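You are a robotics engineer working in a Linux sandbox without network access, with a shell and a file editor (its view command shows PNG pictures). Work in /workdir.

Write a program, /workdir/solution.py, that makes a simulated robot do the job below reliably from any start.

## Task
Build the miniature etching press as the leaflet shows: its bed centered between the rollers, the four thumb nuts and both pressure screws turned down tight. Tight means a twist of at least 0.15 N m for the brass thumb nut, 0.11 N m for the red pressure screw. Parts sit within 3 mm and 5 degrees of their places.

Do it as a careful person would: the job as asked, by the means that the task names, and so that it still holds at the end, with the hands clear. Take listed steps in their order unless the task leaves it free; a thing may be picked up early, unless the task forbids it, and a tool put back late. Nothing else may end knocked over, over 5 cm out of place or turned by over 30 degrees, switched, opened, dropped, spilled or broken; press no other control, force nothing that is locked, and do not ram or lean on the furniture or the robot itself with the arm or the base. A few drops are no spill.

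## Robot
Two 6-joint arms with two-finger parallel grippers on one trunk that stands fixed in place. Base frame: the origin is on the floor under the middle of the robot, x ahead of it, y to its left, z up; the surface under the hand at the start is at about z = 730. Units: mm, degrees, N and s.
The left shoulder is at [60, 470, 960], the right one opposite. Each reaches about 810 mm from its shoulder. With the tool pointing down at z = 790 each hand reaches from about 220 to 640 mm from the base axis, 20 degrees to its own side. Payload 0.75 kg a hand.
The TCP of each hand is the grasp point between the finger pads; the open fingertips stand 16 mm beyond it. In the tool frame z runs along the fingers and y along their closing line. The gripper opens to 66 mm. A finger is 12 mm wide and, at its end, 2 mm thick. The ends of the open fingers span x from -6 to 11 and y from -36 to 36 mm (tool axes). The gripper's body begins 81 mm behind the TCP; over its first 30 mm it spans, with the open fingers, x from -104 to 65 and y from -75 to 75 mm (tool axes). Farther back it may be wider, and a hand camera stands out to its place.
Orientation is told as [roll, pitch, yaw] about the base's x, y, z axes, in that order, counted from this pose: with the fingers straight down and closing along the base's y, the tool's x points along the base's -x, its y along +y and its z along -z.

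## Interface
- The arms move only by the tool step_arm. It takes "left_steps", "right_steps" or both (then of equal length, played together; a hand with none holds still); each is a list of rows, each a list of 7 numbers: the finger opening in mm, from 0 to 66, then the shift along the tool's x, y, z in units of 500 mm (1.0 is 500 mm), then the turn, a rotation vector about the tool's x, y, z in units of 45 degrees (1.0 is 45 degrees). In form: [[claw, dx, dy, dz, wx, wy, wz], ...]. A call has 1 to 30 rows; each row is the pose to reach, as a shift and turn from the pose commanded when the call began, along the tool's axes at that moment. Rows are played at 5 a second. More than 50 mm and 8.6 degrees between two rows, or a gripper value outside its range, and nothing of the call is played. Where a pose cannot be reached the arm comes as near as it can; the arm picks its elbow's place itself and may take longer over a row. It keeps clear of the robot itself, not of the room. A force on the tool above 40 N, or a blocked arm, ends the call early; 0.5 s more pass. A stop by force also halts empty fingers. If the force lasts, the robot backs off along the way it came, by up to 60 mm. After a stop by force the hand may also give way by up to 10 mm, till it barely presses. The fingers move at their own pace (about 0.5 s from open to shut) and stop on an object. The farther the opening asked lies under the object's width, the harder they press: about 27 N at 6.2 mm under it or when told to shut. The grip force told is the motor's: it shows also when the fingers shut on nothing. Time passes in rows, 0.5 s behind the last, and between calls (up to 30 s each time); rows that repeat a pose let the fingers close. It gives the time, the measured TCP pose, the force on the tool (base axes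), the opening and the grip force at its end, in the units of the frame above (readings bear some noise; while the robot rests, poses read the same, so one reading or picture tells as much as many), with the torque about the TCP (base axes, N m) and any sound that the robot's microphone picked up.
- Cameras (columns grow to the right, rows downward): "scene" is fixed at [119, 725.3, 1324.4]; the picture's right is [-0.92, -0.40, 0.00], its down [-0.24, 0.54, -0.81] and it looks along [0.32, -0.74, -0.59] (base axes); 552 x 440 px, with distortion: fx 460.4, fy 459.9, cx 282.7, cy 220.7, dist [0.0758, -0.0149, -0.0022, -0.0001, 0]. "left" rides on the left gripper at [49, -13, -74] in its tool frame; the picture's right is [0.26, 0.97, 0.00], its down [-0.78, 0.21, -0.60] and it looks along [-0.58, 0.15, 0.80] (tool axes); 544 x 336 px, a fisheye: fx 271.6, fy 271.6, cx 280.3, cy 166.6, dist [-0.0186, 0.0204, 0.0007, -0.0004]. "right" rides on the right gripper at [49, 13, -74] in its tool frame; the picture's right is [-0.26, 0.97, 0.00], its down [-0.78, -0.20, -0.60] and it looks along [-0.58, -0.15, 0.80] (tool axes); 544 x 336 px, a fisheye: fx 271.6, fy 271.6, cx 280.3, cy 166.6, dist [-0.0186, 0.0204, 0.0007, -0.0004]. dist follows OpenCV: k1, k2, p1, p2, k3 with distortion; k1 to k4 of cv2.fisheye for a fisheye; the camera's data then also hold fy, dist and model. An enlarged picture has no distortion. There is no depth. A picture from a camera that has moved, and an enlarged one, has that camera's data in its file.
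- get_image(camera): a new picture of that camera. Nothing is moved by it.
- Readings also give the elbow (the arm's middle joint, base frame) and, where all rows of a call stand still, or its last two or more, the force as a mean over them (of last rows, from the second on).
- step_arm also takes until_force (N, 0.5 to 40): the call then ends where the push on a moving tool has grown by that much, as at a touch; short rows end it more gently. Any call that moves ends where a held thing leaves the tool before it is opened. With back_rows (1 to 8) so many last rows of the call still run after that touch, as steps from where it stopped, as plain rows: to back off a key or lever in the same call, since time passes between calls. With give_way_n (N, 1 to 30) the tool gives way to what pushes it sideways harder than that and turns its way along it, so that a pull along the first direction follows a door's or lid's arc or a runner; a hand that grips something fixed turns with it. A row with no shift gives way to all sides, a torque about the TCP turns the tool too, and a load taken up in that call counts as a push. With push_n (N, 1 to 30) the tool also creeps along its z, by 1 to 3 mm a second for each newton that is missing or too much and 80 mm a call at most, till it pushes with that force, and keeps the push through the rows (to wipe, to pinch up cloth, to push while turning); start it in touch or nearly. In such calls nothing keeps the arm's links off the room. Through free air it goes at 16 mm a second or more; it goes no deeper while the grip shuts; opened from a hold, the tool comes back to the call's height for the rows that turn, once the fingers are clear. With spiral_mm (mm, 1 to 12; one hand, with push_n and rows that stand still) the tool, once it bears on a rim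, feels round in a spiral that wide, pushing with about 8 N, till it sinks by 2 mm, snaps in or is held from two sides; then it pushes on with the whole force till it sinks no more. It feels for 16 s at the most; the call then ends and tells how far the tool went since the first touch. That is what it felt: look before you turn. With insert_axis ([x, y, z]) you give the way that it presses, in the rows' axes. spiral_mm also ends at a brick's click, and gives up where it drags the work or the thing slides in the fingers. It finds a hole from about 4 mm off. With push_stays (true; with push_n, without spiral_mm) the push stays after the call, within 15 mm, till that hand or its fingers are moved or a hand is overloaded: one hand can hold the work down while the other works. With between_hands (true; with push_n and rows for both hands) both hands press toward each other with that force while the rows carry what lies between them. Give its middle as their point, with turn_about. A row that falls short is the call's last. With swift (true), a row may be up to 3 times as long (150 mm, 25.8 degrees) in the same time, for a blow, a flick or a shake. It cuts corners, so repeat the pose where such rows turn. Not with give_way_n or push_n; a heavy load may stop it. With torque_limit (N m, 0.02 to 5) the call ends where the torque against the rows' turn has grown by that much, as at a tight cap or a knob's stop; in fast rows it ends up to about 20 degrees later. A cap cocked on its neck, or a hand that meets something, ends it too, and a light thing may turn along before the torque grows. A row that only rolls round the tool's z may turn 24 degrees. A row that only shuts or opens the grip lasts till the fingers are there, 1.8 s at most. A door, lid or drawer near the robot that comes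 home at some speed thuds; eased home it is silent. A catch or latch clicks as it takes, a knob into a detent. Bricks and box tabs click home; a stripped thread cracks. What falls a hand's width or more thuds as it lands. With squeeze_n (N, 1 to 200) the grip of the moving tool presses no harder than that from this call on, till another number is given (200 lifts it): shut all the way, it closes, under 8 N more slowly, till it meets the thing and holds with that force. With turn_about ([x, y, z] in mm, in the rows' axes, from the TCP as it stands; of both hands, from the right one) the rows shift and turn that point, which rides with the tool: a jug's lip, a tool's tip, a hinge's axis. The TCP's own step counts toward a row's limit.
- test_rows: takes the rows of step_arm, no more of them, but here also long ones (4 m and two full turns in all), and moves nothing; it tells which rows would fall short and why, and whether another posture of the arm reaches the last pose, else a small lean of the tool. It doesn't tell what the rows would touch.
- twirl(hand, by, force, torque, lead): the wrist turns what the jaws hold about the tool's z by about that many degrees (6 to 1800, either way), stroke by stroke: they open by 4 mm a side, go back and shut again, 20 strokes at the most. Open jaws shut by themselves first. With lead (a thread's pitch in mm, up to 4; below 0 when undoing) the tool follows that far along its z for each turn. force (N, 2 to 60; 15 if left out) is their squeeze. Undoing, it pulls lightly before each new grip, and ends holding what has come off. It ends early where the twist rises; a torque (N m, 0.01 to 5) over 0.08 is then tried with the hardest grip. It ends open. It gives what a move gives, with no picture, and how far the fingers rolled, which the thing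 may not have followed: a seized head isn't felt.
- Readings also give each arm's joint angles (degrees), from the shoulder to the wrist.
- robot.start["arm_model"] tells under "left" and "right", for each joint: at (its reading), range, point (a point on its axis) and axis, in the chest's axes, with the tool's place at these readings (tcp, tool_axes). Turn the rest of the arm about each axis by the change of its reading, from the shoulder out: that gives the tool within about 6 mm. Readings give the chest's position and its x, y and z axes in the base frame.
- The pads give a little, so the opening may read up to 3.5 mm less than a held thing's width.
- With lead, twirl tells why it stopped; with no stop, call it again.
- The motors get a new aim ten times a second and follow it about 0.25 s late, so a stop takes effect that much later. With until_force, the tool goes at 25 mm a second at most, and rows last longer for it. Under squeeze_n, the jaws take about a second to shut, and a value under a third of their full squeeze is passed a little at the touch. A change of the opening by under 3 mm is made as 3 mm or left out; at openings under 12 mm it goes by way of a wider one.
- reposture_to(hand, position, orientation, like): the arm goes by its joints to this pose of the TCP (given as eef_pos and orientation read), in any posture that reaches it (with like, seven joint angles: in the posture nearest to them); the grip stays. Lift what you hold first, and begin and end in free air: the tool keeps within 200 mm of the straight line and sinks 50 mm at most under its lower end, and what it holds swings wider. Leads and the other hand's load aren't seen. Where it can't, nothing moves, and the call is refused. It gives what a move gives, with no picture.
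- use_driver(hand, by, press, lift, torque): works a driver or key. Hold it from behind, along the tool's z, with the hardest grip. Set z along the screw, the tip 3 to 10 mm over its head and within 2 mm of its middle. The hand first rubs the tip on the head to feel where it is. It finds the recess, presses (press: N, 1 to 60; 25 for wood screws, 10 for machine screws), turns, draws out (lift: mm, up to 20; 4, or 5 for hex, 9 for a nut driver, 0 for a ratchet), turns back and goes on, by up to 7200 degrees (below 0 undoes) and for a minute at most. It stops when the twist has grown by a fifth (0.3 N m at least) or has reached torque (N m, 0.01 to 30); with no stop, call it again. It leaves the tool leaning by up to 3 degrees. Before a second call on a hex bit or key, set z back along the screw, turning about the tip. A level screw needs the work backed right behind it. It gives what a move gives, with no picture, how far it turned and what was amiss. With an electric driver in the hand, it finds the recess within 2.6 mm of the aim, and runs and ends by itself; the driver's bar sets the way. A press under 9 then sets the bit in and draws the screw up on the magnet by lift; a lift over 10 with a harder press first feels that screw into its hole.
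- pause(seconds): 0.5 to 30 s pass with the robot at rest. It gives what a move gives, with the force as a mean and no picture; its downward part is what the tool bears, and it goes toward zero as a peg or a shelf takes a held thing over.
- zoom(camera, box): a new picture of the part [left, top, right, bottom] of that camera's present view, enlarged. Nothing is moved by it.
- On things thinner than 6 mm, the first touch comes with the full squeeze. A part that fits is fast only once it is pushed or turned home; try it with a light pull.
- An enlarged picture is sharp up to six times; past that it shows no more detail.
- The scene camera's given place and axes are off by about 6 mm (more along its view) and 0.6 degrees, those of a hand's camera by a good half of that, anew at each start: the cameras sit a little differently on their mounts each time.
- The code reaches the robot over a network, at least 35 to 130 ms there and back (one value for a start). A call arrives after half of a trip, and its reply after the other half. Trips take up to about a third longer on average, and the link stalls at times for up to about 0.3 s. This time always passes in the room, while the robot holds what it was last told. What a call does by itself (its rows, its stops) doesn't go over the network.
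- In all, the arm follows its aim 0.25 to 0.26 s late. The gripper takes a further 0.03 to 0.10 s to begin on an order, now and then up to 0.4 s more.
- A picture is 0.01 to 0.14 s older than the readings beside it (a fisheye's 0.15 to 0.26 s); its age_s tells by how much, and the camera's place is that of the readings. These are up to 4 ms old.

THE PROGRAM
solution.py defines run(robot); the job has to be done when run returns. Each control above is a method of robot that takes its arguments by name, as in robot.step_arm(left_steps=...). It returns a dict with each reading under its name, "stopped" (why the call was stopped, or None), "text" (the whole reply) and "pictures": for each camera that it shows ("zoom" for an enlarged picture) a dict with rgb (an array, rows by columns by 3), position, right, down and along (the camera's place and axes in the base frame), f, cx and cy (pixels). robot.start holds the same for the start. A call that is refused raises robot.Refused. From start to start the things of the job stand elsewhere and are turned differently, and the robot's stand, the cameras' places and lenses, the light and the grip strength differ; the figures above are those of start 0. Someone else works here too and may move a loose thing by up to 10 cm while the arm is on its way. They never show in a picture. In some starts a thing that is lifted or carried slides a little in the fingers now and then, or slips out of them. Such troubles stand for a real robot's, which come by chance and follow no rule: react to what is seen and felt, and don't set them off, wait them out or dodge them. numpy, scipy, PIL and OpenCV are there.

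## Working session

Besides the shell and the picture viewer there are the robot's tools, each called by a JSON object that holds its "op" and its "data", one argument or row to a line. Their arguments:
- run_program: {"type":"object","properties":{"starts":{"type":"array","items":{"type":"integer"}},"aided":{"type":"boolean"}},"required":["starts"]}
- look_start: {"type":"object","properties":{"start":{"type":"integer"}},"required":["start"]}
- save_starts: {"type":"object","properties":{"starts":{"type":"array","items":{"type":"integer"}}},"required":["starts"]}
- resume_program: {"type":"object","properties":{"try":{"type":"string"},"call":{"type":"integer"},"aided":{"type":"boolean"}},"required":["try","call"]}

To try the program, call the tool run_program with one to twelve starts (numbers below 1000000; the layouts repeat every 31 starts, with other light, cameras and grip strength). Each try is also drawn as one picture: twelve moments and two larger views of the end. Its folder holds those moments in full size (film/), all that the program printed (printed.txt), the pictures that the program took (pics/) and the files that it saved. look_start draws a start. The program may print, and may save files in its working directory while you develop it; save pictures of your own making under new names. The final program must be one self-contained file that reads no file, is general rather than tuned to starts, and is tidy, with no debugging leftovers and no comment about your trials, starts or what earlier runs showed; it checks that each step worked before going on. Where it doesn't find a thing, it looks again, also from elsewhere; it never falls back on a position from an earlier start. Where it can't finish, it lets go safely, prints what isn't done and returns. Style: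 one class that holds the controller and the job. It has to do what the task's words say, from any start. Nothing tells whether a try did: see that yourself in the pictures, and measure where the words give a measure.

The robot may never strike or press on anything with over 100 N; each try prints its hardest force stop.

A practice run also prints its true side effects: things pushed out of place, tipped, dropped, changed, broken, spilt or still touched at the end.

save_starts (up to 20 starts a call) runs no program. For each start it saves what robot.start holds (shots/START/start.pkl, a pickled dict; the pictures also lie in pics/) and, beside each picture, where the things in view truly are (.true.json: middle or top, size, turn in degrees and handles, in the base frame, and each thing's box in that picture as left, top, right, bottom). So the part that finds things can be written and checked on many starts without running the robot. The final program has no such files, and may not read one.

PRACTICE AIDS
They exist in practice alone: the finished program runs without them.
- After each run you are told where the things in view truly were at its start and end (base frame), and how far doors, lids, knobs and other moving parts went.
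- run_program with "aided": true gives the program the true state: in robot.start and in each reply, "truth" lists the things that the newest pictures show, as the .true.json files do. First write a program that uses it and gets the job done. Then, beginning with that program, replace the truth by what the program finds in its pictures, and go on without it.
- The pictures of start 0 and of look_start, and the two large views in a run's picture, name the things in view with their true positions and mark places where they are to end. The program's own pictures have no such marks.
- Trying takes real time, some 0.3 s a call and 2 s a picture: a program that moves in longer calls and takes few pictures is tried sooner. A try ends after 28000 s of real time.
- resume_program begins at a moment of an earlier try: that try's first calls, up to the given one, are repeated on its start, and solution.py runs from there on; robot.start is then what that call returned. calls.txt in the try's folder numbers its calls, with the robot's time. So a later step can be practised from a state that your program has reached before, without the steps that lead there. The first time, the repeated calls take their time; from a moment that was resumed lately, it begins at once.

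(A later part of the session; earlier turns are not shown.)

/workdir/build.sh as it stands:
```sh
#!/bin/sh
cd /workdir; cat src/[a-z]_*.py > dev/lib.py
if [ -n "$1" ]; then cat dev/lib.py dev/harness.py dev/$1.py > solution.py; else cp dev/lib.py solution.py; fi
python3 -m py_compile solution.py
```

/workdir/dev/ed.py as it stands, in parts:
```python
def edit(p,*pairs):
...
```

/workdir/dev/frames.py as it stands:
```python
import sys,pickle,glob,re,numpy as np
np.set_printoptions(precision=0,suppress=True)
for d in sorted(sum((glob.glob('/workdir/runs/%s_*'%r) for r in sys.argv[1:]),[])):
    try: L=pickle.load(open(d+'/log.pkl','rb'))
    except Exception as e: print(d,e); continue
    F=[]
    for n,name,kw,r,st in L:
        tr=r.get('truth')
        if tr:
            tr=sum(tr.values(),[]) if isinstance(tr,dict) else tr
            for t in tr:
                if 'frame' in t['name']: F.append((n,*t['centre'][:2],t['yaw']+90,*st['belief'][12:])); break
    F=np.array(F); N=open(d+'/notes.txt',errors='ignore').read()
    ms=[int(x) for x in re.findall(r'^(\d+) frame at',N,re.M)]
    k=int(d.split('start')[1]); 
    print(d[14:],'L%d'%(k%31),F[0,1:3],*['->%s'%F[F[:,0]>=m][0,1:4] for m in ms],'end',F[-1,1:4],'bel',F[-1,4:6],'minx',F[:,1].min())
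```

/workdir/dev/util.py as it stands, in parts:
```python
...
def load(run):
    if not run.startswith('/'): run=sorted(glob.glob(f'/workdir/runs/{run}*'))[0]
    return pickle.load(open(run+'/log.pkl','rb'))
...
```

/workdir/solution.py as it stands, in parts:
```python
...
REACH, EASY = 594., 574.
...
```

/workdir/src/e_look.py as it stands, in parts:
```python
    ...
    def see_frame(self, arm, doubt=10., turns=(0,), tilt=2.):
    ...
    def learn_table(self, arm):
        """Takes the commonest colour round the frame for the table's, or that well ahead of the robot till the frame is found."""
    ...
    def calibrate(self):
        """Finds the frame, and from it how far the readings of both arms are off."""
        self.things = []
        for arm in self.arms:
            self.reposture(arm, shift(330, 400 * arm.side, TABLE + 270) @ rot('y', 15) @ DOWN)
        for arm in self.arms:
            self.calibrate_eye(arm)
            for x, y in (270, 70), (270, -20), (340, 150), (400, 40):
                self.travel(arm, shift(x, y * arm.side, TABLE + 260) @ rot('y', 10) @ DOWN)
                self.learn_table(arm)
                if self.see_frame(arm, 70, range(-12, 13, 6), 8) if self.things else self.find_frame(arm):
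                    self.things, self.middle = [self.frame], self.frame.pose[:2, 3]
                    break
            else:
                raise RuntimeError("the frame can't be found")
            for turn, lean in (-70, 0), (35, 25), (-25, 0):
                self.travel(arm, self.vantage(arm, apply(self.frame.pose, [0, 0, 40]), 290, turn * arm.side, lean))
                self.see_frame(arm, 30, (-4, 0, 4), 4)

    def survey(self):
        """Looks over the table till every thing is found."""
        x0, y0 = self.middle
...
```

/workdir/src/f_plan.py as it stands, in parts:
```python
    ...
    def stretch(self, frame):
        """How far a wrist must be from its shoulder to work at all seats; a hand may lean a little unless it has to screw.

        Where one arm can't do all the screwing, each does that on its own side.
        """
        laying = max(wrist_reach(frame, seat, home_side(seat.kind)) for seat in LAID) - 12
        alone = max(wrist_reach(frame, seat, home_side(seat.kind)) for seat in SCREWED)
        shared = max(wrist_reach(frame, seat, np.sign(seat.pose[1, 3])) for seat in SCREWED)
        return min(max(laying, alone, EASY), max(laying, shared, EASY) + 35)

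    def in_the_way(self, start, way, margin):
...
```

```bash
cd /workdir; python3 - <<'E'
import json,glob
for k in (24,28,22):
    fs=sorted(glob.glob('shots/%d/pics/*scene*.true.json'%k))
    d=json.load(open(fs[0]))
    L=d if isinstance(d,list) else d.get('things',d)
    print(k)
    for t in L: print('  ',str(t)[:170])
E
```

```text
24
   {'name': 'handwheel roller', 'centre': [627.0, -179.0, 755.0], 'size': [128.0, 44.0, 44.0], 'yaw': -67.0, 'tilt': 9, 'foot_top_z': [730.0, 780.0], 'box': [331, 274, 398, 
   {'name': 'miniature press bed', 'centre': [550.0, 184.0, 734.0], 'size': [58.0, 190.0, 8.0], 'yaw': -87.0, 'tilt': 0, 'foot_top_z': [730.0, 738.0], 'box': [200, 188, 282,
   {'name': 'plain steel roller', 'centre': [685.0, -143.0, 755.0], 'size': [108.0, 26.0, 26.0], 'yaw': -67.0, 'tilt': 9, 'foot_top_z': [740.0, 770.0], 'box': [352, 256, 403
   {'name': 'brass lower bearing', 'centre': [668.0, 251.0, 739.0], 'size': [19.0, 28.0, 18.0], 'yaw': -118.0, 'tilt': 0, 'foot_top_z': [730.0, 748.0], 'box': [271, 173, 283
   {'name': 'black upper bearing', 'centre': [714.0, 363.0, 741.0], 'size': [19.0, 28.0, 22.0], 'yaw': -88.0, 'tilt': 0, 'foot_top_z': [730.0, 752.0], 'box': [267, 146, 280,
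   {'name': 'press bridge', 'centre': [414.0, 99.0, 736.0], 'size': [16.0, 84.0, 13.0], 'yaw': 23.0, 'tilt': 0, 'foot_top_z': [730.0, 743.0], 'box': [182, 234, 215, 258]}
   {'name': 'brass lower bearing', 'centre': [465.0, 265.0, 739.0], 'size': [19.0, 28.0, 18.0], 'yaw': -158.0, 'tilt': 0, 'foot_top_z': [730.0, 748.0]}
   {'name': 'black upper bearing', 'centre': [647.0, 355.0, 741.0], 'size': [19.0, 28.0, 22.0], 'yaw': -139.0, 'tilt': 0, 'foot_top_z': [730.0, 752.0], 'box': [245, 153, 258
   {'name': 'press bridge', 'centre': [395.0, 18.0, 736.0], 'size': [16.0, 84.0, 13.0], 'yaw': 73.0, 'tilt': 0, 'foot_top_z': [730.0, 743.0], 'box': [181, 266, 225, 280]}
   {'name': 'brass thumb nut', 'centre': [422.0, -81.0, 737.0], 'size': [20.0, 19.0, 14.0], 'yaw': -151.0, 'tilt': 0, 'foot_top_z': [730.0, 744.0], 'box': [230, 295, 241, 30
   {'name': 'brass thumb nut', 'centre': [369.0, -38.0, 737.0], 'size': [20.0, 19.0, 14.0], 'yaw': -92.0, 'tilt': 0, 'foot_top_z': [730.0, 744.0], 'box': [194, 288, 205, 300
   {'name': 'red pressure screw', 'centre': [553.0, -320.0, 758.0], 'size': [26.0, 26.0, 44.0], 'yaw': -114.0, 'tilt': 0, 'foot_top_z': [736.0, 780.0], 'box': [363, 349, 382
   {'name': 'brass thumb nut', 'centre': [507.0, -85.0, 737.0], 'size': [20.0, 19.0, 14.0], 'yaw': -67.0, 'tilt': 0, 'foot_top_z': [730.0, 744.0], 'box': [273, 282, 284, 293
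   {'name': 'brass thumb nut', 'centre': [495.0, -185.0, 737.0], 'size': [20.0, 19.0, 14.0], 'yaw': -93.0, 'tilt': 0, 'foot_top_z': [730.0, 744.0], 'box': [292, 320, 303, 33
   {'name': 'red pressure screw', 'centre': [533.0, -367.0, 758.0], 'size': [26.0, 26.0, 44.0], 'yaw': -114.0, 'tilt': 0, 'foot_top_z': [736.0, 780.0], 'box': [369, 377, 389
   {'name': 'miniature press frame', 'centre': [565.0, 30.0, 782.0], 'size': [120.0, 170.0, 104.0], 'yaw': -90.0, 'tilt': 0, 'foot_top_z': [730.0, 834.0], 'box': [231, 191, 
28
   {'name': 'handwheel roller', 'centre': [563.0, -208.0, 755.0], 'size': [128.0, 44.0, 44.0], 'yaw': -108.0, 'tilt': 9, 'foot_top_z': [730.0, 780.0], 'box': [298, 145, 334,
   {'name': 'miniature press bed', 'centre': [617.0, 95.0, 734.0], 'size': [58.0, 190.0, 8.0], 'yaw': -91.0, 'tilt': 0, 'foot_top_z': [730.0, 738.0], 'box': [192, 238, 290, 
   {'name': 'plain steel roller', 'centre': [631.0, -220.0, 755.0], 'size': [108.0, 26.0, 26.0], 'yaw': -108.0, 'tilt': 9, 'foot_top_z': [740.0, 770.0], 'box': [275, 144, 30
   {'name': 'brass lower bearing', 'centre': [432.0, -64.0, 739.0], 'size': [19.0, 28.0, 18.0], 'yaw': 52.0, 'tilt': 0, 'foot_top_z': [730.0, 748.0], 'box': [345, 223, 361, 
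   {'name': 'black upper bearing', 'centre': [681.0, 186.0, 741.0], 'size': [19.0, 28.0, 22.0], 'yaw': -7.0, 'tilt': 0, 'foot_top_z': [730.0, 752.0], 'box': [181, 277, 199, 
   {'name': 'press bridge', 'centre': [544.0, 301.0, 736.0], 'size': [16.0, 84.0, 13.0], 'yaw': 144.0, 'tilt': 0, 'foot_top_z': [730.0, 743.0], 'box': [204, 350, 252, 386]}
   {'name': 'brass lower bearing', 'centre': [390.0, 168.0, 739.0], 'size': [19.0, 28.0, 18.0], 'yaw': 159.0, 'tilt': 0, 'foot_top_z': [730.0, 748.0], 'box': [329, 320, 348,
   {'name': 'black upper bearing', 'centre': [610.0, 266.0, 741.0], 'size': [19.0, 28.0, 22.0], 'yaw': -120.0, 'tilt': 0, 'foot_top_z': [730.0, 752.0], 'box': [194, 325, 213
   {'name': 'press bridge', 'centre': [508.0, 178.0, 736.0], 'size': [16.0, 84.0, 13.0], 'yaw': 105.0, 'tilt': 0, 'foot_top_z': [730.0, 743.0], 'box': [252, 308, 299, 323]}
   {'name': 'brass thumb nut', 'centre': [456.0, -112.0, 737.0], 'size': [20.0, 19.0, 14.0], 'yaw': -102.0, 'tilt': 0, 'foot_top_z': [730.0, 744.0], 'box': [344, 208, 354, 2
   {'name': 'brass thumb nut', 'centre': [490.0, -182.0, 737.0], 'size': [20.0, 19.0, 14.0], 'yaw': 19.0, 'tilt': 0, 'foot_top_z': [730.0, 744.0], 'box': [338, 183, 348, 193
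   {'name': 'red pressure screw', 'centre': [627.0, -343.0, 758.0], 'size': [26.0, 26.0, 44.0], 'yaw': -102.0, 'tilt': 0, 'foot_top_z': [736.0, 780.0], 'box': [305, 116, 317
   {'name': 'brass thumb nut', 'centre': [403.0, -149.0, 737.0], 'size': [20.0, 19.0, 14.0], 'yaw': -105.0, 'tilt': 0, 'foot_top_z': [730.0, 744.0], 'box': [371, 203, 382, 2
   {'name': 'brass thumb nut', 'centre': [378.0, -204.0, 737.0], 'size': [20.0, 19.0, 14.0], 'yaw': -73.0, 'tilt': 0, 'foot_top_z': [730.0, 744.0]}
   {'name': 'red pressure screw', 'centre': [615.0, -394.0, 758.0], 'size': [26.0, 26.0, 44.0], 'yaw': -102.0, 'tilt': 0, 'foot_top_z': [736.0, 780.0], 'box': [317, 105, 327
   {'name': 'miniature press frame', 'centre': [565.0, -20.0, 782.0], 'size': [120.0, 170.0, 104.0], 'yaw': -90.0, 'tilt': 0, 'foot_top_z': [730.0, 834.0], 'box': [238, 180,
22
   {'name': 'handwheel roller', 'centre': [373.0, -98.0, 755.0], 'size': [128.0, 44.0, 44.0], 'yaw': -79.0, 'tilt': 9, 'foot_top_z': [730.0, 780.0], 'box': [303, 156, 336, 1
   {'name': 'miniature press bed', 'centre': [401.0, 193.0, 734.0], 'size': [58.0, 190.0, 8.0], 'yaw': -90.0, 'tilt': 0, 'foot_top_z': [730.0, 738.0]}
   {'name': 'plain steel roller', 'centre': [438.0, -74.0, 755.0], 'size': [108.0, 26.0, 26.0], 'yaw': -79.0, 'tilt': 9, 'foot_top_z': [740.0, 770.0], 'box': [278, 157, 301,
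   {'name': 'brass lower bearing', 'centre': [553.0, 251.0, 739.0], 'size': [19.0, 28.0, 18.0], 'yaw': 65.0, 'tilt': 0, 'foot_top_z': [730.0, 748.0], 'box': [156, 225, 170, 
   {'name': 'black upper bearing', 'centre': [258.0, 264.0, 741.0], 'size': [19.0, 28.0, 22.0], 'yaw': -133.0, 'tilt': 0, 'foot_top_z': [730.0, 752.0], 'box': [255, 300, 259
   {'name': 'press bridge', 'centre': [290.0, 355.0, 736.0], 'size': [16.0, 84.0, 13.0], 'yaw': -60.0, 'tilt': 0, 'foot_top_z': [730.0, 743.0], 'box': [193, 324, 227, 338]}
   {'name': 'brass lower bearing', 'centre': [538.0, 53.0, 739.0], 'size': [19.0, 28.0, 18.0], 'yaw': 3.0, 'tilt': 0, 'foot_top_z': [730.0, 748.0], 'box': [219, 178, 233, 19
   {'name': 'black upper bearing', 'centre': [502.0, 384.0, 741.0], 'size': [19.0, 28.0, 22.0], 'yaw': 148.0, 'tilt': 0, 'foot_top_z': [730.0, 752.0], 'box': [126, 274, 142,
   {'name': 'press bridge', 'centre': [420.0, 383.0, 736.0], 'size': [16.0, 84.0, 13.0], 'yaw': 56.0, 'tilt': 0, 'foot_top_z': [730.0, 743.0], 'box': [154, 287, 168, 324]}
   {'name': 'brass thumb nut', 'centre': [234.0, 71.0, 737.0], 'size': [20.0, 19.0, 14.0], 'yaw': -95.0, 'tilt': 0, 'foot_top_z': [730.0, 744.0], 'box': [314, 252, 322, 262]
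   {'name': 'brass thumb nut', 'centre': [291.0, -47.0, 737.0], 'size': [20.0, 19.0, 14.0], 'yaw': 3.0, 'tilt': 0, 'foot_top_z': [730.0, 744.0], 'box': [326, 209, 335, 217]}
   {'name': 'red pressure screw', 'centre': [479.0, -230.0, 758.0], 'size': [26.0, 26.0, 44.0], 'yaw': -58.0, 'tilt': 0, 'foot_top_z': [736.0, 780.0], 'box': [311, 120, 321,
   {'name': 'brass thumb nut', 'centre': [221.0, -41.0, 737.0], 'size': [20.0, 19.0, 14.0], 'yaw': -92.0, 'tilt': 0, 'foot_top_z': [730.0, 744.0], 'box': [348, 225, 357, 234
   {'name': 'brass thumb nut', 'centre': [283.0, -252.0, 737.0], 'size': [20.0, 19.0, 14.0], 'yaw': -71.0, 'tilt': 0, 'foot_top_z': [730.0, 744.0], 'box': [377, 161, 385, 16
   {'name': 'red pressure screw', 'centre': [507.0, -274.0, 758.0], 'size': [26.0, 26.0, 44.0], 'yaw': -58.0, 'tilt': 0, 'foot_top_z': [736.0, 780.0], 'box': [313, 106, 323,
   {'name': 'miniature press frame', 'centre': [415.0, 80.0, 782.0], 'size': [120.0, 170.0, 104.0], 'yaw': -90.0, 'tilt': 0, 'foot_top_z': [730.0, 834.0], 'box': [224, 175, 
```

```bash
cd /workdir; python3 - <<'E'
exec(open('dev/ed.py').read())
edit('src/f_plan.py',("""        return min(max(laying, alone, EASY), max(laying, shared, EASY) + 35)
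""","""        return min(max(far, EASY) + 3 * max(far - REACH, 0) + extra for far, extra in ((max(laying, alone), 0), (max(laying, shared), 35)))
"""))
edit('src/e_look.py',("""                self.see_frame(arm, 30, (-4, 0, 4), 4)

    def survey""","""                self.see_frame(arm, 30, (-4, 0, 4), 4)
            self.learn_table(arm)

    def survey"""))
E
./build.sh; awk 'length>140' solution.py; cd dev; (python3 offmc.py plain 24 25; python3 offmc.py plain 28 29; python3 offmc.py plain 55 56; python3 offmc.py plain 59 60) | cut -c1-1200
```

```text
24 L24 11s [379.  26.   3.] r:thumb(369,-38)c0.0 t0 A(460,-280,737 t0) l:bridg(414,99)c0.0 t0 A(480,420,735 t0) l:bridg(395,18)c0.2 t0 A(480,340,735 t0) FRAME l->[378.  30.] l:lower(465,265)c0.7 t10 r570 t10 l:lower(668,251)c2.8 t20 A(460,260,739 t0) l:lower(460,260)c0.0 t0 r518 t0 r:handw(623,-169)c1.7 t20 r569 t10 l:bed(550,184)c0.5 t10 r505 t10 r:plain(685,-143)c17.6 t34 A(440,-380,743 t0) r:plain(440,-380)c0.8 t10 r564 t10 l:upper(647,355)c1.3 t10 r573 t10 l:upper(714,363)c4.4 t30 A(460,240,741 t0) l:upper(460,240)c0.1 t0 r522 t0 l:bridg(480,340)c0.9 t10 r573 t10 l:bridg(480,420)c0.0 t0 r522 t0 r:thumb(422,-81)c4.3 t20 r578 t20 Lturn r:thumb(507,-85)c3.2 t10 r582 t10 Lturn r:thumb(460,-280)c0.9 t0 r585 t0 r:thumb(495,-185)c0.0 t0 r549 t0 r:press(533,-367)c0.3 t0 r570 t0 r:press(553,-320)c3.7 t20 r564 t20 Lturn
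28 L28 11s [379.  26.   2.] r:lower(432,-64)c0.1 t0 A(460,-280,739 t0) FRAME r->[378. -20.] FRAME r->[378.  24.] r:lower(460,-280)c0.0 t0 r562 t0 l:lower(390,168)c0.0 t0 r518 t0 r:handw(566,-198)c0.8 t10 r569 t10 l:bed(617,95)c2.4 t20 r490 t20 r:plain(631,-220)c1.3 t14 r564 t10 l:upper(610,266)c0.8 t10 r572 t10 l:upper(681,186)c6.0 t30 A(460,320,741 t0) l:upper(460,320)c0.1 t0 r522 t0 l:bridg(508,178)c0.9 t10 r572 t10 l:bridg(544,301)c0.1 t0 r521 t0 r:thumb(456,-112)c4.3 t20 r578 t20 Lturn r:thumb(403,-149)c3.2 t10 r582 t10 Lturn r:thumb(378,-204)c0.9 t0 r584 t0 r:thumb(490,-182)c0.0 t0 r549 t0 r:press(615,-394)c0.3 t0 r570 t0 r:press(627,-343)c3.7 t20 r565 t20 Lturn
55 L24 11s [381.  26.   3.] r:thumb(369,-38)c0.0 t0 A(460,-280,737 t0) l:bridg(414,99)c0.0 t0 A(480,420,735 t0) l:bridg(395,18)c0.2 t0 A(480,340,735 t0) FRAME l->[378.  30.] l:lower(465,265)c0.8 t10 r570 t10 l:lower(668,251)c2.8 t20 A(460,280,739 t0) l:lower(460,280)c0.0 t0 r519 t0 r:handw(623,-169)c1.8 t20 r570 t10 l:bed(550,184)c0.5 t10 r506 t10 r:plain(685,-143)c16.8 t34 A(440,-380,743 t0) r:plain(440,-380)c0.8 t10 r544 t14 l:upper(647,355)c1.4 t10 r573 t10 l:upper(714,363)c4.4 t30 A(460,240,741 t0) l:upper(460,240)c0.1 t0 r523 t0 l:bridg(480,340)c0.9 t10 r573 t10 l:bridg(480,420)c0.0 t0 r523 t0 r:thumb(422,-81)c4.4 t20 r579 t20 Lturn r:thumb(507,-85)c3.3 t10 r583 t10 Lturn r:thumb(460,-280)c1.0 t0 r586 t0 r:thumb(495,-185)c0.0 t0 r550 t0 r:press(533,-367)c0.3 t0 r571 t0 r:press(553,-320)c3.8 t20 r566 t20 Lturn
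59 L28 11s [382.  23.   7.] r:lower(432,-64)c0.1 t0 A(460,-280,739 t0) FRAME r->[378. -20.] FRAME r->[378.  21.] r:lower(460,-280)c0.0 t0 r564 t0 l:lower(390,168)c0.1 t0 r521 t0 r:handw(566,-198)c0.7 t10 r565 t10 l:bed(617,95)c2.4 t20 r503 t20 r:plain(631,-220)c1.4 t14 r564 t10 l:upper(610,266)c1.2 t10 r581 t10 l:upper(681,186)c6.0 t30 A(460,340,741 t0) l:upper(460,340)c0.1 t0 r525 t0 l:bridg(508,178)c1.2 t10 r580 t10 l:bridg(544,301)c0.1 t0 r524 t0 r:thumb(456,-112)c4.3 t20 r576 t20 Lturn r:thumb(403,-149)c3.0 t10 r577 t10 Lturn r:thumb(378,-204)c1.0 t0 r587 t0 r:thumb(490,-182)c0.0 t0 r547 t0 r:press(615,-394)c0.4 t0 r571 t0 r:press(627,-343)c3.7 t20 r562 t20 Lturn
```

```bash
cd /workdir; ./build.sh full
```

```text
(no output)
```

{"op": "run_program", "data": {
  "starts": [24,28,55,59],
  "aided": true
}}

```text
start 24: the program ran to its end; ended at 1789 s after 1191 calls; force stops 0; side effects: none; picture: runs/056_start24/film.png
truly, at the start (base frame, mm): handwheel roller middle [627.0, -179.0, 755.0], turned -67.0 degrees; miniature press bed middle [550.0, 184.0, 734.0], turned -87.0 degrees; plain steel roller middle [685.0, -143.0, 755.0], turned -67.0 degrees; brass lower bearing middle [668.0, 251.0, 739.0], turned -118.0 degrees; black upper bearing middle [714.0, 363.0, 741.0], turned -88.0 degrees; press bridge middle [414.0, 99.0, 736.0], turned 23.0 degrees; brass lower bearing middle [465.0, 265.0, 739.0], turned -158.0 degrees; black upper bearing middle [647.0, 355.0, 741.0], turned -139.0 degrees; press bridge middle [395.0, 18.0, 736.0], turned 73.0 degrees; brass thumb nut middle [422.0, -81.0, 737.0], turned -151.0 degrees; brass thumb nut middle [369.0, -38.0, 737.0], turned -92.0 degrees; red pressure screw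 middle [553.0, -320.0, 758.0], turned -114.0 degrees; brass thumb nut middle [507.0, -85.0, 737.0], turned -67.0 degrees; brass thumb nut middle [495.0, -185.0, 737.0], turned -93.0 degrees; red pressure screw middle [533.0, -367.0, 758.0], turned -114.0 degrees; miniature press frame middle [565.0, 30.0, 782.0], turned -90.0 degrees
truly, at the end (base frame, mm): handwheel roller middle [360.0, 18.0, 759.0], turned -85.0 degrees; miniature press bed middle [358.0, 26.0, 776.0], turned -85.0 degrees; plain steel roller middle [358.0, 26.0, 792.0], turned 95.0 degrees; brass lower bearing middle [356.0, 69.0, 756.0], turned -85.0 degrees; black upper bearing middle [355.0, 68.0, 796.0], turned -85.0 degrees; press bridge middle [356.0, 68.0, 817.0], turned 95.0 degrees; press bridge middle [362.0, -16.0, 817.0], turned 95.0 degrees; brass thumb nut middle [385.0, 71.0, 828.0], turned -143.0 degrees; brass thumb nut middle [392.0, -13.0, 828.0], turned -56.0 degrees; red pressure screw middle [355.0, 68.0, 830.0], turned -80.0 degrees; brass thumb nut middle [325.0, 66.0, 827.0], turned -102.0 degrees; brass thumb nut middle [332.0, -18.0, 827.0], turned -70.0 degrees; screw block middle [543.0, -343.0, 741.0], turned -114.0 degrees
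426 once more: the plain roller is out of reach
638 once more: the bridge is not where it was

start 28: the program ran to its end; ended at 1697 s after 1099 calls; force stops 0; side effects: none; picture: runs/056_start28/film.png
truly, at the start (base frame, mm): handwheel roller middle [563.0, -208.0, 755.0], turned -108.0 degrees; miniature press bed middle [617.0, 95.0, 734.0], turned -91.0 degrees; plain steel roller middle [631.0, -220.0, 755.0], turned -108.0 degrees; brass lower bearing middle [432.0, -64.0, 739.0], turned 52.0 degrees; black upper bearing middle [681.0, 186.0, 741.0], turned -7.0 degrees; press bridge middle [544.0, 301.0, 736.0], turned 144.0 degrees; brass lower bearing middle [390.0, 168.0, 739.0], turned 159.0 degrees; black upper bearing middle [610.0, 266.0, 741.0], turned -120.0 degrees; press bridge middle [508.0, 178.0, 736.0], turned 105.0 degrees; brass thumb nut middle [456.0, -112.0, 737.0], turned -102.0 degrees; brass thumb nut middle [490.0, -182.0, 737.0], turned 19.0 degrees; red pressure screw middle [627.0, -343.0, 758.0], turned -102.0 degrees; brass thumb nut middle [403.0, -149.0, 737.0], turned -105.0 degrees; brass thumb nut middle [378.0, -204.0, 737.0], turned -73.0 degrees; red pressure screw middle [615.0, -394.0, 758.0], turned -102.0 degrees; miniature press frame middle [565.0, -20.0, 782.0], turned -90.0 degrees
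truly, at the end (base frame, mm): handwheel roller middle [350.0, 5.0, 758.0], turned -89.0 degrees; miniature press bed middle [349.0, 14.0, 776.0], turned -89.0 degrees; plain steel roller middle [350.0, 14.0, 792.0], turned -89.0 degrees; brass lower bearing middle [351.0, -28.0, 755.0], turned 91.0 degrees; black upper bearing middle [349.0, 57.0, 796.0], turned -89.0 degrees; press bridge middle [349.0, 57.0, 817.0], turned 90.0 degrees; brass lower bearing middle [350.0, 56.0, 755.0], turned -89.0 degrees; black upper bearing middle [350.0, -28.0, 796.0], turned -89.0 degrees; press bridge middle [351.0, -28.0, 817.0], turned 91.0 degrees; brass thumb nut middle [379.0, 57.0, 828.0], turned -67.0 degrees; brass thumb nut middle [320.0, -28.0, 827.0], turned 34.0 degrees; red pressure screw middle [349.0, 57.0, 830.0], turned -90.0 degrees; brass thumb nut middle [319.0, 56.0, 827.0], turned -130.0 degrees; brass thumb nut middle [380.0, -27.0, 828.0], turned -27.0 degrees; red pressure screw middle [350.0, -28.0, 830.0], turned 20.0 degrees; screw block middle [621.0, -368.0, 741.0], turned -102.0 degrees

start 55: the program ran to its end; ended at 1988 s after 1245 calls; force stops 1, the hardest at 40 N; side effects: none; picture: runs/056_start55/film.png
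truly, at the start (base frame, mm): handwheel roller middle [627.0, -179.0, 755.0], turned -67.0 degrees; miniature press bed middle [550.0, 184.0, 734.0], turned -87.0 degrees; plain steel roller middle [685.0, -143.0, 755.0], turned -67.0 degrees; brass lower bearing middle [668.0, 251.0, 739.0], turned -118.0 degrees; black upper bearing middle [714.0, 363.0, 741.0], turned -88.0 degrees; press bridge middle [414.0, 99.0, 736.0], turned 23.0 degrees; brass lower bearing middle [465.0, 265.0, 739.0], turned -158.0 degrees; black upper bearing middle [647.0, 355.0, 741.0], turned -139.0 degrees; press bridge middle [395.0, 18.0, 736.0], turned 73.0 degrees; brass thumb nut middle [422.0, -81.0, 737.0], turned -151.0 degrees; brass thumb nut middle [369.0, -38.0, 737.0], turned -92.0 degrees; red pressure screw middle [553.0, -320.0, 758.0], turned -114.0 degrees; brass thumb nut middle [507.0, -85.0, 737.0], turned -67.0 degrees; brass thumb nut middle [495.0, -185.0, 737.0], turned -93.0 degrees; red pressure screw middle [533.0, -367.0, 758.0], turned -114.0 degrees; miniature press frame middle [565.0, 30.0, 782.0], turned -90.0 degrees
truly, at the end (base frame, mm): handwheel roller middle [356.0, -3.0, 758.0], turned -88.0 degrees; miniature press bed middle [355.0, 6.0, 776.0], turned -88.0 degrees; plain steel roller middle [354.0, 7.0, 792.0], turned 92.0 degrees; brass lower bearing middle [354.0, 49.0, 756.0], turned -88.0 degrees; black upper bearing middle [354.0, 48.0, 796.0], turned 92.0 degrees; press bridge middle [353.0, 48.0, 817.0], turned 92.0 degrees; black upper bearing middle [356.0, -36.0, 796.0], turned -88.0 degrees; press bridge middle [357.0, -36.0, 817.0], turned 92.0 degrees; brass thumb nut middle [383.0, 49.0, 828.0], turned -115.0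 degrees; brass thumb nut middle [386.0, -34.0, 828.0], turned -32.0 degrees; red pressure screw middle [353.0, 48.0, 830.0], turned -108.0 degrees; brass thumb nut middle [326.0, -36.0, 827.0], turned 139.0 degrees; brass thumb nut middle [323.0, 48.0, 827.0], turned 169.0 degrees; red pressure screw middle [356.0, -36.0, 830.0], turned -33.0 degrees; screw block middle [544.0, -343.0, 741.0], turned -112.0 degrees
352 STOP step_arm stopped in row 11 (right hand): the force on the tool passed its limit at 40 N (the readings are from after the stop); the commanded pose is now the measured one
352 once more: stopped in row 11 (right hand): the force on the tool passed its limit at 40 N (the readings are from after the stop); the commanded pose is now the measured one
358 once more: the frame can't be seen
427 once more: the plain roller is out of reach
777 STOP step_arm stopped in row 8 (right hand): the held thing left the tool; the commanded pose is now the measured one
777 once more: stopped in row 8 (right hand): the held thing left the tool; the commanded pose is now the measured one

start 59: the program ran to its end; ended at 1708 s after 1062 calls; force stops 0; side effects: none; picture: runs/056_start59/film.png
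truly, at the start (base frame, mm): handwheel roller middle [563.0, -209.0, 755.0], turned -108.0 degrees; miniature press bed middle [617.0, 95.0, 734.0], turned -91.0 degrees; plain steel roller middle [631.0, -220.0, 755.0], turned -108.0 degrees; brass lower bearing middle [432.0, -64.0, 739.0], turned 52.0 degrees; black upper bearing middle [681.0, 185.0, 741.0], turned -7.0 degrees; press bridge middle [544.0, 301.0, 736.0], turned 144.0 degrees; brass lower bearing middle [390.0, 168.0, 739.0], turned 159.0 degrees; black upper bearing middle [610.0, 266.0, 741.0], turned -120.0 degrees; press bridge middle [508.0, 178.0, 736.0], turned 105.0 degrees; brass thumb nut middle [456.0, -113.0, 737.0], turned -102.0 degrees; brass thumb nut middle [490.0, -182.0, 737.0], turned 19.0 degrees; red pressure screw middle [626.0, -343.0, 758.0], turned -102.0 degrees; brass thumb nut middle [403.0, -149.0, 737.0], turned -106.0 degrees; brass thumb nut middle [378.0, -204.0, 737.0], turned -73.0 degrees; red pressure screw middle [615.0, -394.0, 758.0], turned -102.0 degrees; roller rest middle [599.0, -207.0, 743.0], turned -108.0 degrees
truly, at the end (base frame, mm): handwheel roller middle [355.0, 13.0, 758.0], turned -90.0 degrees; miniature press bed middle [355.0, 23.0, 776.0], turned -90.0 degrees; plain steel roller middle [355.0, 23.0, 792.0], turned -90.0 degrees; black upper bearing middle [355.0, 64.0, 796.0], turned -90.0 degrees; press bridge middle [355.0, 64.0, 817.0], turned 90.0 degrees; brass lower bearing middle [356.0, 65.0, 756.0], turned -90.0 degrees; black upper bearing middle [355.0, -19.0, 796.0], turned -90.0 degrees; press bridge middle [354.0, -19.0, 817.0], turned 90.0 degrees; brass thumb nut middle [385.0, 64.0, 828.0], turned -83.0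 degrees; brass thumb nut middle [324.0, -19.0, 827.0], turned 37.0 degrees; red pressure screw middle [355.0, 64.0, 830.0], turned -56.0 degrees; brass thumb nut middle [325.0, 65.0, 827.0], turned -126.0 degrees; brass thumb nut middle [384.0, -20.0, 828.0], turned -6.0 degrees; red pressure screw middle [354.0, -19.0, 830.0], turned -62.0 degrees; screw block middle [621.0, -369.0, 741.0], turned -102.0 degrees; roller rest middle [593.0, -207.0, 743.0], turned -108.0 degrees
457 STOP step_arm stopped in row 8 (left hand): the held thing left the tool; the commanded pose is now the measured one
457 once more: stopped in row 8 (left hand): the held thing left the tool; the commanded pose is now the measured one
480 STOP step_arm stopped in row 4 (left hand): the held thing left the tool; the commanded pose is now the measured one
480 once more: stopped in row 4 (left hand): the held thing left the tool; the commanded pose is now the measured one
```

```bash
cd /workdir; for s in 24 28 55 59; do echo == $s; python3 dev/frames.py 056_start$s | cut -c1-900; done
```

```text
== 24
== 28
== 55
== 59
```

View /workdir/runs/056_start28/film.png

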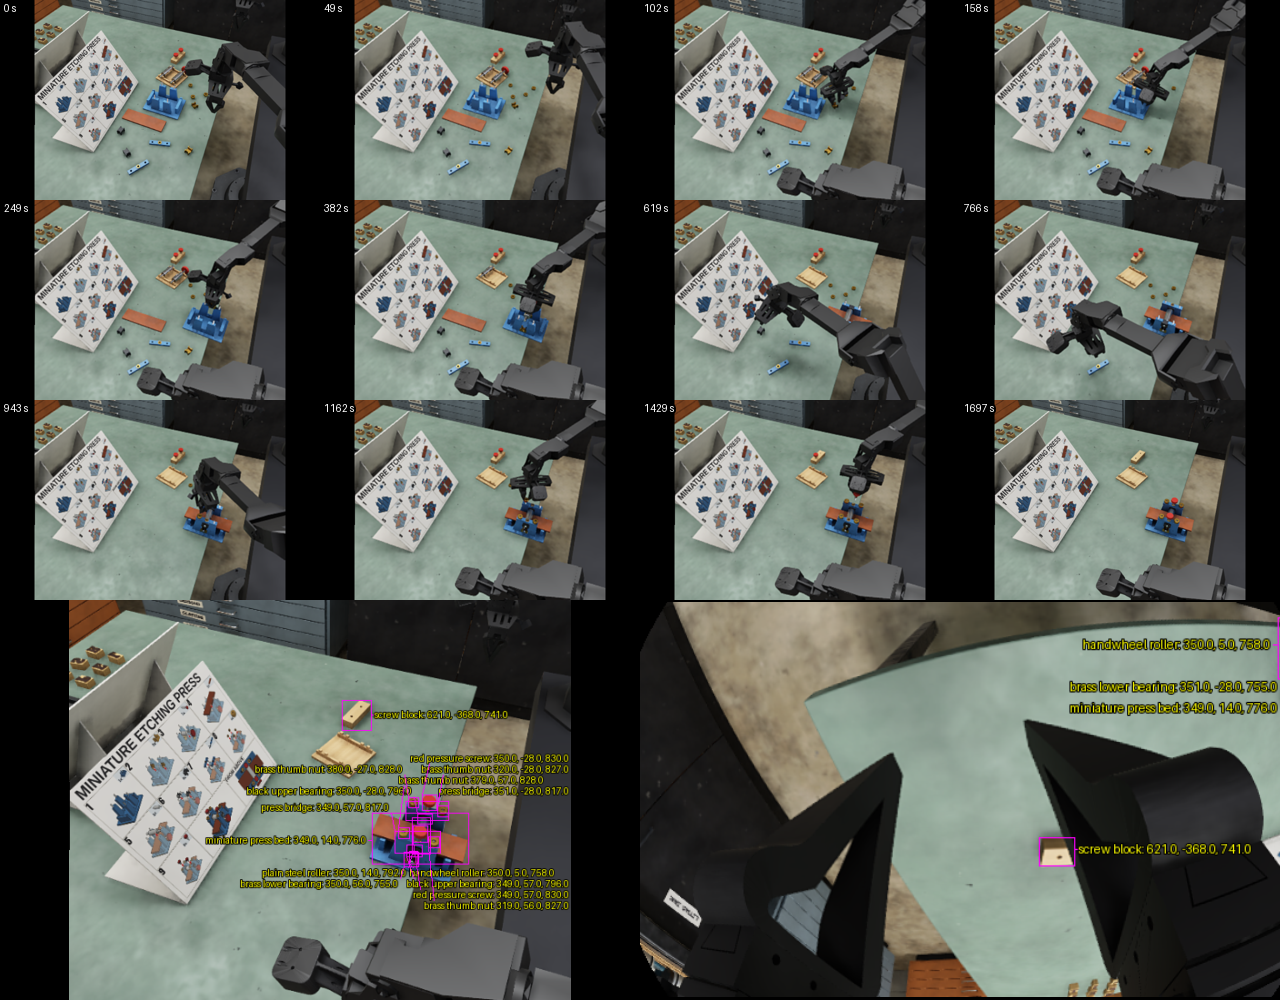

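```bash
cd /workdir; cat dev/frames.py; cat dev/harness.py; cat dev/nt.sh; ls runs/056_start28 | head -20
```

```text
import sys,pickle,glob,re,numpy as np
np.set_printoptions(precision=0,suppress=True)
for d in sorted(sum((glob.glob('/workdir/runs/%s_*'%r) for r in sys.argv[1:]),[])):
    try: L=pickle.load(open(d+'/log.pkl','rb'))
    except Exception as e: print(d,e); continue
    F=[]
    for n,name,kw,r,st in L:
        tr=r.get('truth')
        if tr:
            tr=sum(tr.values(),[]) if isinstance(tr,dict) else tr
            for t in tr:
                if 'frame' in t['name']: F.append((n,*t['centre'][:2],t['yaw']+90,*st['belief'][12:])); break
    F=np.array(F); N=open(d+'/notes.txt',errors='ignore').read()
    ms=[int(x) for x in re.findall(r'^(\d+) frame at',N,re.M)]
    k=int(d.split('start')[1]); 
    print(d[14:],'L%d'%(k%31),F[0,1:3],*['->%s'%F[F[:,0]>=m][0,1:4] for m in ms],'end',F[-1,1:4],'bel',F[-1,4:6],'minx',F[:,1].min())


# ================================================================ DEV
import pickle, time
np.set_printoptions(precision=2, suppress=True, linewidth=220)
_polish = polish
def polish(view, *a):
    global LAST
    LAST = view, _polish(view, *a); return LAST[1]
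class Dev(PressBuilder):
    def __init__(s, robot, path=None):
        if path: s.robot = robot; s.reading = robot.start; s.restore('/workdir/runs/%s.pkl' % path)
        else: super().__init__(robot); s.log = []; s.n = 0
        s.rec('start', {}, robot.start)
    def rec(s, name, kw, r):
        d = {k: v for k, v in r.items() if k != 'pictures'}
        d['pics'] = {c: {**{k: v for k, v in p.items() if k != 'rgb'}, 'png': cv2.imencode('.png', np.ascontiguousarray(p['rgb'][:, :, ::-1]))[1]} for c, p in (r.get('pictures') or {}).items()}
        s.log.append((s.n, name, kw, d, dict(belief=s.belief.copy(), arms={a.name: dict(eye=a.eye, command=a.command, droop=a.droop.copy(), grip=a.grip) for a in s.arms})))
    def call(s, control, **kw):
        t = time.time(); r = super().call(control, **kw); s.n += 1; s.rec(control, kw, r); s.log[-1][3]['real'] = time.time() - t
        if r.get('truth') is not None:
            tr = r['truth']; s.truth = {'all': sum(tr.values(), []) if isinstance(tr, dict) else tr}
        if r.get('stopped') and 'torque_limit' not in kw: print(s.n, 'STOP', control, r['stopped']); s.note(s.n, 'STOP', r['stopped'])
        for l in r['text'].split('\n'):
            if re.search('sound|heard|thud|crack|click', l): s.note(s.n, 'SOUND', l)
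        return r
    def save(s): pickle.dump(s.log, open('log.pkl', 'wb'))
    def show(s, a, tag=''):
        L = s.reading; h = a.name
        print(s.n, tag, 't', L['t'], 'tool', s.tool(a)[:3, 3], 'dq', s.read_joints(a) - inverse(a.side, a.command), 'F', L[h + '_ft_force'], 'w', L[h + '_gripper_width'], L[h + '_gripper_force'])
    def draw(s, view, items, text=''):
        im = (255 * (view.rgb / 255.) ** .75).astype(np.uint8)
        for k, (shape, pose, bl) in enumerate(items):
            p, _, _ = visible(view, shape, pose, bl, 4)
            if len(p):
                for u in project(view, apply(pose, p)): cv2.circle(im, (int(u[0] * 16), int(u[1] * 16)), 12, [(255, 0, 0), (255, 255, 0), (255, 0, 255)][k % 3], -1, cv2.LINE_AA, 4)
        cv2.putText(im, text, (4, 20), 0, .65, (0, 0, 0), 4); cv2.putText(im, text, (4, 20), 0, .65, (255, 255, 0), 1)
        cv2.imwrite('v%04d.jpg' % s.n, im[:, :, ::-1])
    def identify(s, arm, patch, kinds):
        s.tried = []; n = len(s.things); super().identify(arm, patch, kinds); res = [r for r in s.tried if hasattr(r[0], 'inside')]; s.tried = None
        if res:
            found, thing, view = max(res, key=lambda r: (any(r[1] is t for t in s.things), r[0].good * r[0].score * r[0].inside))
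            t = '%s%s s%.2f n%d b%.2f i%.2f t%.2f w%.2f' % ('+' if s.knows(thing) else '-', thing.kind.name[:9], found.score, len(found.points), found.bare, found.inside, found.tint, found.whole)
            s.note(s.n, 'id', t, thing.pose[:3, 3]); s.draw(view, [(thing.shape, found.pose, s.blockers(arm, thing))], t)
    def absorb(s, arm, found, thing):
        old = s.camera(arm) @ found.pose
        c = super().absorb(arm, found, thing)
        s.note(s.n, 'absorb' if c < 14 else 'JUMP', arm.name, thing.kind.name, 'score %.2f chi %.1f' % (found.score, c), 'inn', untwist(inv(thing.pose) @ old), s.belief[arm.slots], s.belief[12:] if thing is s.frame else '')
        s.log[-1][4].setdefault('fits', []).append((arm.name, thing.kind.name, found.pose, found.information, found.score, s.read_joints(arm)))
        return c
    def note(s, *a):
        with open('notes.txt', 'a') as f: print(*a, file=f)
    def see_held(s, arm, *a):
        old = arm.grip; r = super().see_held(arm, *a); view, found = LAST
        t = 'held %s s%.2f n%d' % (arm.held.kind.name[:9], found.score, len(found.points))
        s.note(s.n, t, 'change', untwist(inv(old) @ arm.eye @ found.pose), 'pos', (arm.eye @ found.pose)[:3, 3], 'w', s.width(arm))
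        s.draw(view, [(arm.held.kind.shape, found.pose, s.blockers(arm, arm.held))], t); return r
    def recognise(s, arm, view, thing, poses, doubt, tilt=2.):
        f = super().recognise(arm, view, thing, poses, doubt, tilt)
        if getattr(s, 'quiet', 0): return f
        if getattr(s, 'tried', None) is not None: s.tried.append((f, thing, view))
        if f.score and (thing.host or any(thing is t for t in s.things)):
            t = '%s s%.2f n%d t%.2f b%.2f' % (thing.kind.name, f.score, len(f.points), f.tint, f.bare)
            if (f.good or s.knows(thing)) and (getattr(s, 'drawn', (0, 0))[0] != s.n or f.score > s.drawn[1]): s.drawn = s.n, f.score; s.draw(view, [(thing.shape, f.pose, s.blockers(arm, thing))], t)
            if thing.host is not s.frame: s.note(s.n, 'see' if f.good else 'NOT SEEN', t, untwist(inv(poses[0]) @ s.camera(arm) @ f.pose))
        return f
    def lies_otherwise(s, *a):
        s.quiet = True; r = super().lies_otherwise(*a); s.quiet = False
        if r: s.note(s.n, 'LIES OTHERWISE', a[2].kind.name)
        return r
    def hop(s, arm, pose, *a, **k):
        super().hop(arm, pose, *a, **k)
        s.note(s.n, 'hop err', (s.tool(arm) - pose)[:3, 3], untwist(inv(pose) @ s.tool(arm))[3:], 'droop', arm.droop)
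    def sink(s, arm, depth, *a):
        p = s.tool(arm); r = super().sink(arm, depth, *a)
        s.note(s.n, 'sink %.1f short %.1f' % (depth, r), 'moved', (s.tool(arm) - p)[:3, 3], 'F', s.reading[arm.name + '_ft_force']); return r
    def take(s, plan):
        s.note(s.n, '-- take', plan.arm.name, plan.thing.kind.name, plan.thing.pose[:3, 3], 'cost %.1f' % plan.cost, 'tilt %.0f' % angle(-(plan.thing.pose @ plan.tool)[:3, 2], UP), 't', s.reading['t']); super().take(plan)
    def put_aside(s, arm):
        s.note(s.n, '-- aside', arm.held.kind.name); super().put_aside(arm); s.note(s.n, 'put at', arm.goal[:3, 3])
    def move_frame(s, way):
        s.note(s.n, '-- move frame', way); super().move_frame(way); s.note(s.n, 'frame at', s.belief[12:])
    def insert(s, arm, host, seat):
        s.note(s.n, '-- insert', arm.name, seat.kind.name, seat.pose[:3, 3], 't', s.reading['t']); super().insert(arm, host, seat); s.note(s.n, 'inserted', s.miss(arm, host, seat))
    def failed(s, error):
        import traceback
        s.note(s.n, '!!!! FAILED', repr(error), 't', s.reading['t'], [f.name for f in traceback.extract_tb(error.__traceback__)][1:]); print(s.n, 'once more:', error); return error
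    def persist(s, step, *a, **k):
        def watched(*b):
            try: return step(*b)
            except (RuntimeError, ValueError, s.robot.Refused) as e: s.failed(e); raise
        r = super().persist(watched, *a, **k); s.mark(step.__name__ + ' ' + (a[0].kind.name if a and hasattr(a[0], 'kind') else '')); return r
    def roll(s, arm, deg, *a, **k):
        r = super().roll(arm, deg, *a, **k); R = s.reading; h = arm.name
        s.note(s.n, 'roll %.0f op %.0f' % (deg, arm.opening), a, k.get('torque_limit', ''), 't %.0f' % R['t'], 'tip', apply(inv(s.frame.pose) @ s.tool(arm), [0, 0, 16]), 'left %.0f' % s.roll_left(arm), 'F', R[h + '_ft_force'], 'Mz', R[h + '_moment'][2], 'w', R[h + '_gripper_width'], R[h + '_gripper_force'], R['stopped'] or '')
        return r
    def rise(s, arm, h, *a):
        p = s.tool(arm); super().rise(arm, h, *a); out = unit([*wrist(arm.side, p)[:2], 0]); d = (s.tool(arm) - p)[:3, 3]
        s.note(s.n, 'rise %.0f' % h, np.array([d @ out, d @ np.cross(UP, out), d[2]]))
    def see_seated(s, arm, thing, doubt, *a):
        r = super().see_seated(arm, thing, doubt, *a)
        if thing.host is s.frame: s.note(s.n, 'see_seated', r, 's%.2f' % (s.drawn[1] if getattr(s, 'drawn', (0,))[0] == s.n else 0), thing.kind.name, thing.seat[:3, 3], 'tilt %.1f' % angle(thing.seat[:3, 2], UP))
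        return r
    def verdict(s, arm, thing, seat, turns):
        r = super().verdict(arm, thing, seat, turns)
        s.note(s.n, 'seated', r, seat.kind.name, (thing.seat - seat.pose)[:3, 3], '%.1f' % difference(seat.kind, thing.seat, seat.pose)[1], 'TRUE', s.truth_of(thing)); return r
    def truth_of(s, thing):
        T = getattr(s, 'truth', {}); fr = [t for t in T.get('all', []) if 'frame' in t['name']]
        if not fr: return ''
        F = shift(*fr[0]['centre'][:2], TABLE) @ rot('z', fr[0]['yaw'] + 90); word = thing.kind.name.split()[0] if thing.kind.name.split()[0] not in ('thumb', 'pressure') else thing.kind.name.split()[1]
        c = [apply(inv(F), t['centre']) for t in T['all'] if word in t['name'] and 'block' not in t['name']]
        return min(c, key=lambda p: norm(p - thing.seat[:3, 3])).round(1) if c else ''
    def slide(s, thing, seat):
        s.note(s.n, '-- slide', thing.kind.name, (thing.seat - seat.pose)[:3, 3]); return super().slide(thing, seat)
    def press_home(s, thing):
        s.note(s.n, '-- press', thing.kind.name, thing.seat[:3, 3]); return super().press_home(thing)
    def let_go(s, arm):
        k = arm.held.kind.name; p = s.tool(arm); n = s.n; super().let_go(arm); h = arm.name + '_eef_pos'; P = [np.array(e[3][h]) for e in s.log[-5:] if h in e[3]]
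        s.note(s.n, 'let go', k, *np.diff(P, axis=0))
    def tighten(s, arm, thing, opening):
        kind = thing.kind; s.tw = []; r = super().tighten(arm, thing, opening)
        s.note(s.n, 'tighten', r, kind.name, opening, 'idle', np.array(s.tw[:3]), np.array(s.tw[3:]) - np.mean(s.tw[:3])); return r
    def twist_by(s, arm, degrees):
        r = super().twist_by(arm, degrees); s.tw.append(r); return r
    def mark(s, name):
        state = {k: v for k, v in s.__dict__.items() if k not in ('robot', 'log', 'reading')}
        class Pk(pickle.Pickler):
            def persistent_id(self, o): return IDS.get(id(o))
        with open('state_%d.pkl' % s.n, 'wb') as f: Pk(f).dump(state)
        s.note(s.n, '==== MARK', name, 't', s.reading['t'])
    def restore(s, path):
        class Un(pickle.Unpickler):
            def persistent_load(self, k): return NAMED[k]
        s.__dict__.update(Un(open(path, 'rb')).load()); s.log = []
NAMED = {k.name: k for k in KINDS}; NAMED.update({'seat%d' % i: t for i, t in enumerate(LAID + SCREWED + HOLES)}); IDS = {id(v): k for k, v in NAMED.items()}
#!/bin/sh
# notes of run $1 between calls $2 and $3 (brief unless $4)
awk -v a=$2 -v b=$3 '{n=($1+0>0)?$1+0:n} n>=a&&n<=b' runs/$1/notes.txt | if [ -z "$4" ]; then grep -v "absorb\|roll -"; else cat; fi | sed 's/np.float64//g; s/  */ /g' | cut -c1-${W:-190}
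calls.txt
film
film.png
log.pkl
notes.txt
pics
printed.txt
solution.py
state_1012.pkl
state_1093.pkl
state_1096.pkl
state_1099.pkl
state_171.pkl
state_214.pkl
state_255.pkl
state_305.pkl
state_341.pkl
state_377.pkl
state_39.pkl
state_422.pkl
```

```bash
cd /workdir; python3 dev/frames.py 056; for s in 24 28 55 59; do echo == $s; grep -a "move frame\|frame at\|FAILED\|JUMP\|SOUND" runs/056_start$s/notes.txt | cut -c1-220; done; cat dev/state.py
```

```text
056_start24 L24 [565.  30.] ->[366.  27.   1.] end [359.  26.   5.] bel [355.  27.] minx 359.0
056_start28 L28 [565. -20.] ->[355. -17.  -1.] ->[358.  18.  -3.] end [351.  15.   1.] bel [350.  14.] minx 351.0
056_start55 L24 [565.  30.] ->[373.  28.   1.] end [356.   7.   2.] bel [350.   7.] minx 356.0
056_start59 L28 [565. -20.] ->[358. -17.  -1.] ->[362.  24.  -4.] end [355.  22.   0.] bel [357.  22.] minx 355.0
== 24
173 -- move frame [-193.58   -0.  ]
210 frame at [359.05  25.47   1.19]
426 !!!! FAILED RuntimeError('the plain roller is out of reach') t 554.6 ['lay', 'fetch', 'relay']
638 !!!! FAILED RuntimeError('the bridge is not where it was') t 837.2 ['lay', 'fetch', 'take', 'take', 'grip', 'close_in']
== 28
114 -- move frame [-204.29   -0.  ]
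151 frame at [358.07 -15.1   -1.86]
151 -- move frame [ 0. 32.]
171 frame at [359.52  15.28  -3.52]
== 55
167 -- move frame [-189.26   -0.  ]
203 frame at [367.84  25.85   1.62]
352 !!!! FAILED RuntimeError('stopped in row 11 (right hand): the force on the tool passed its limit at 40 N (the readings are from after the stop); the commanded pose is now the measured one') t 495.7 ['lay', 'insert', 
358 !!!! FAILED RuntimeError("the frame can't be seen") t 502.8 ['lay', 'insert', 'insert']
427 !!!! FAILED RuntimeError('the plain roller is out of reach') t 607.2 ['lay', 'fetch', 'relay']
777 !!!! FAILED RuntimeError('stopped in row 8 (right hand): the held thing left the tool; the commanded pose is now the measured one') t 1130.3 ['screw_on', 'fetch', 'take', 'take', 'rise', 'rise', 'play', 'follow']
== 59
109 -- move frame [-199.26   -0.  ]
146 frame at [360.39 -15.8   -1.85]
146 -- move frame [ 0. 36.]
167 frame at [362.68  20.71  -4.15]
457 !!!! FAILED RuntimeError('stopped in row 8 (left hand): the held thing left the tool; the commanded pose is now the measured one') t 647.8 ['lay', 'fetch', 'take', 'take', 'rise', 'rise', 'play', 'follow']
480 !!!! FAILED RuntimeError('stopped in row 4 (left hand): the held thing left the tool; the commanded pose is now the measured one') t 680.4 ['lay', 'insert', 'insert', 'travel', 'swing', 'glide', 'play', 'follow']
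import sys,glob; sys.path.insert(0,'/workdir/dev')
exec(open('/workdir/dev/lib.py').read()); exec(open('/workdir/dev/harness.py').read())
def state(run,n):
    s=Dev.__new__(Dev); s.restore(glob.glob(f'/workdir/runs/{run}*')[0]+f'/state_{n}.pkl'); return s
```

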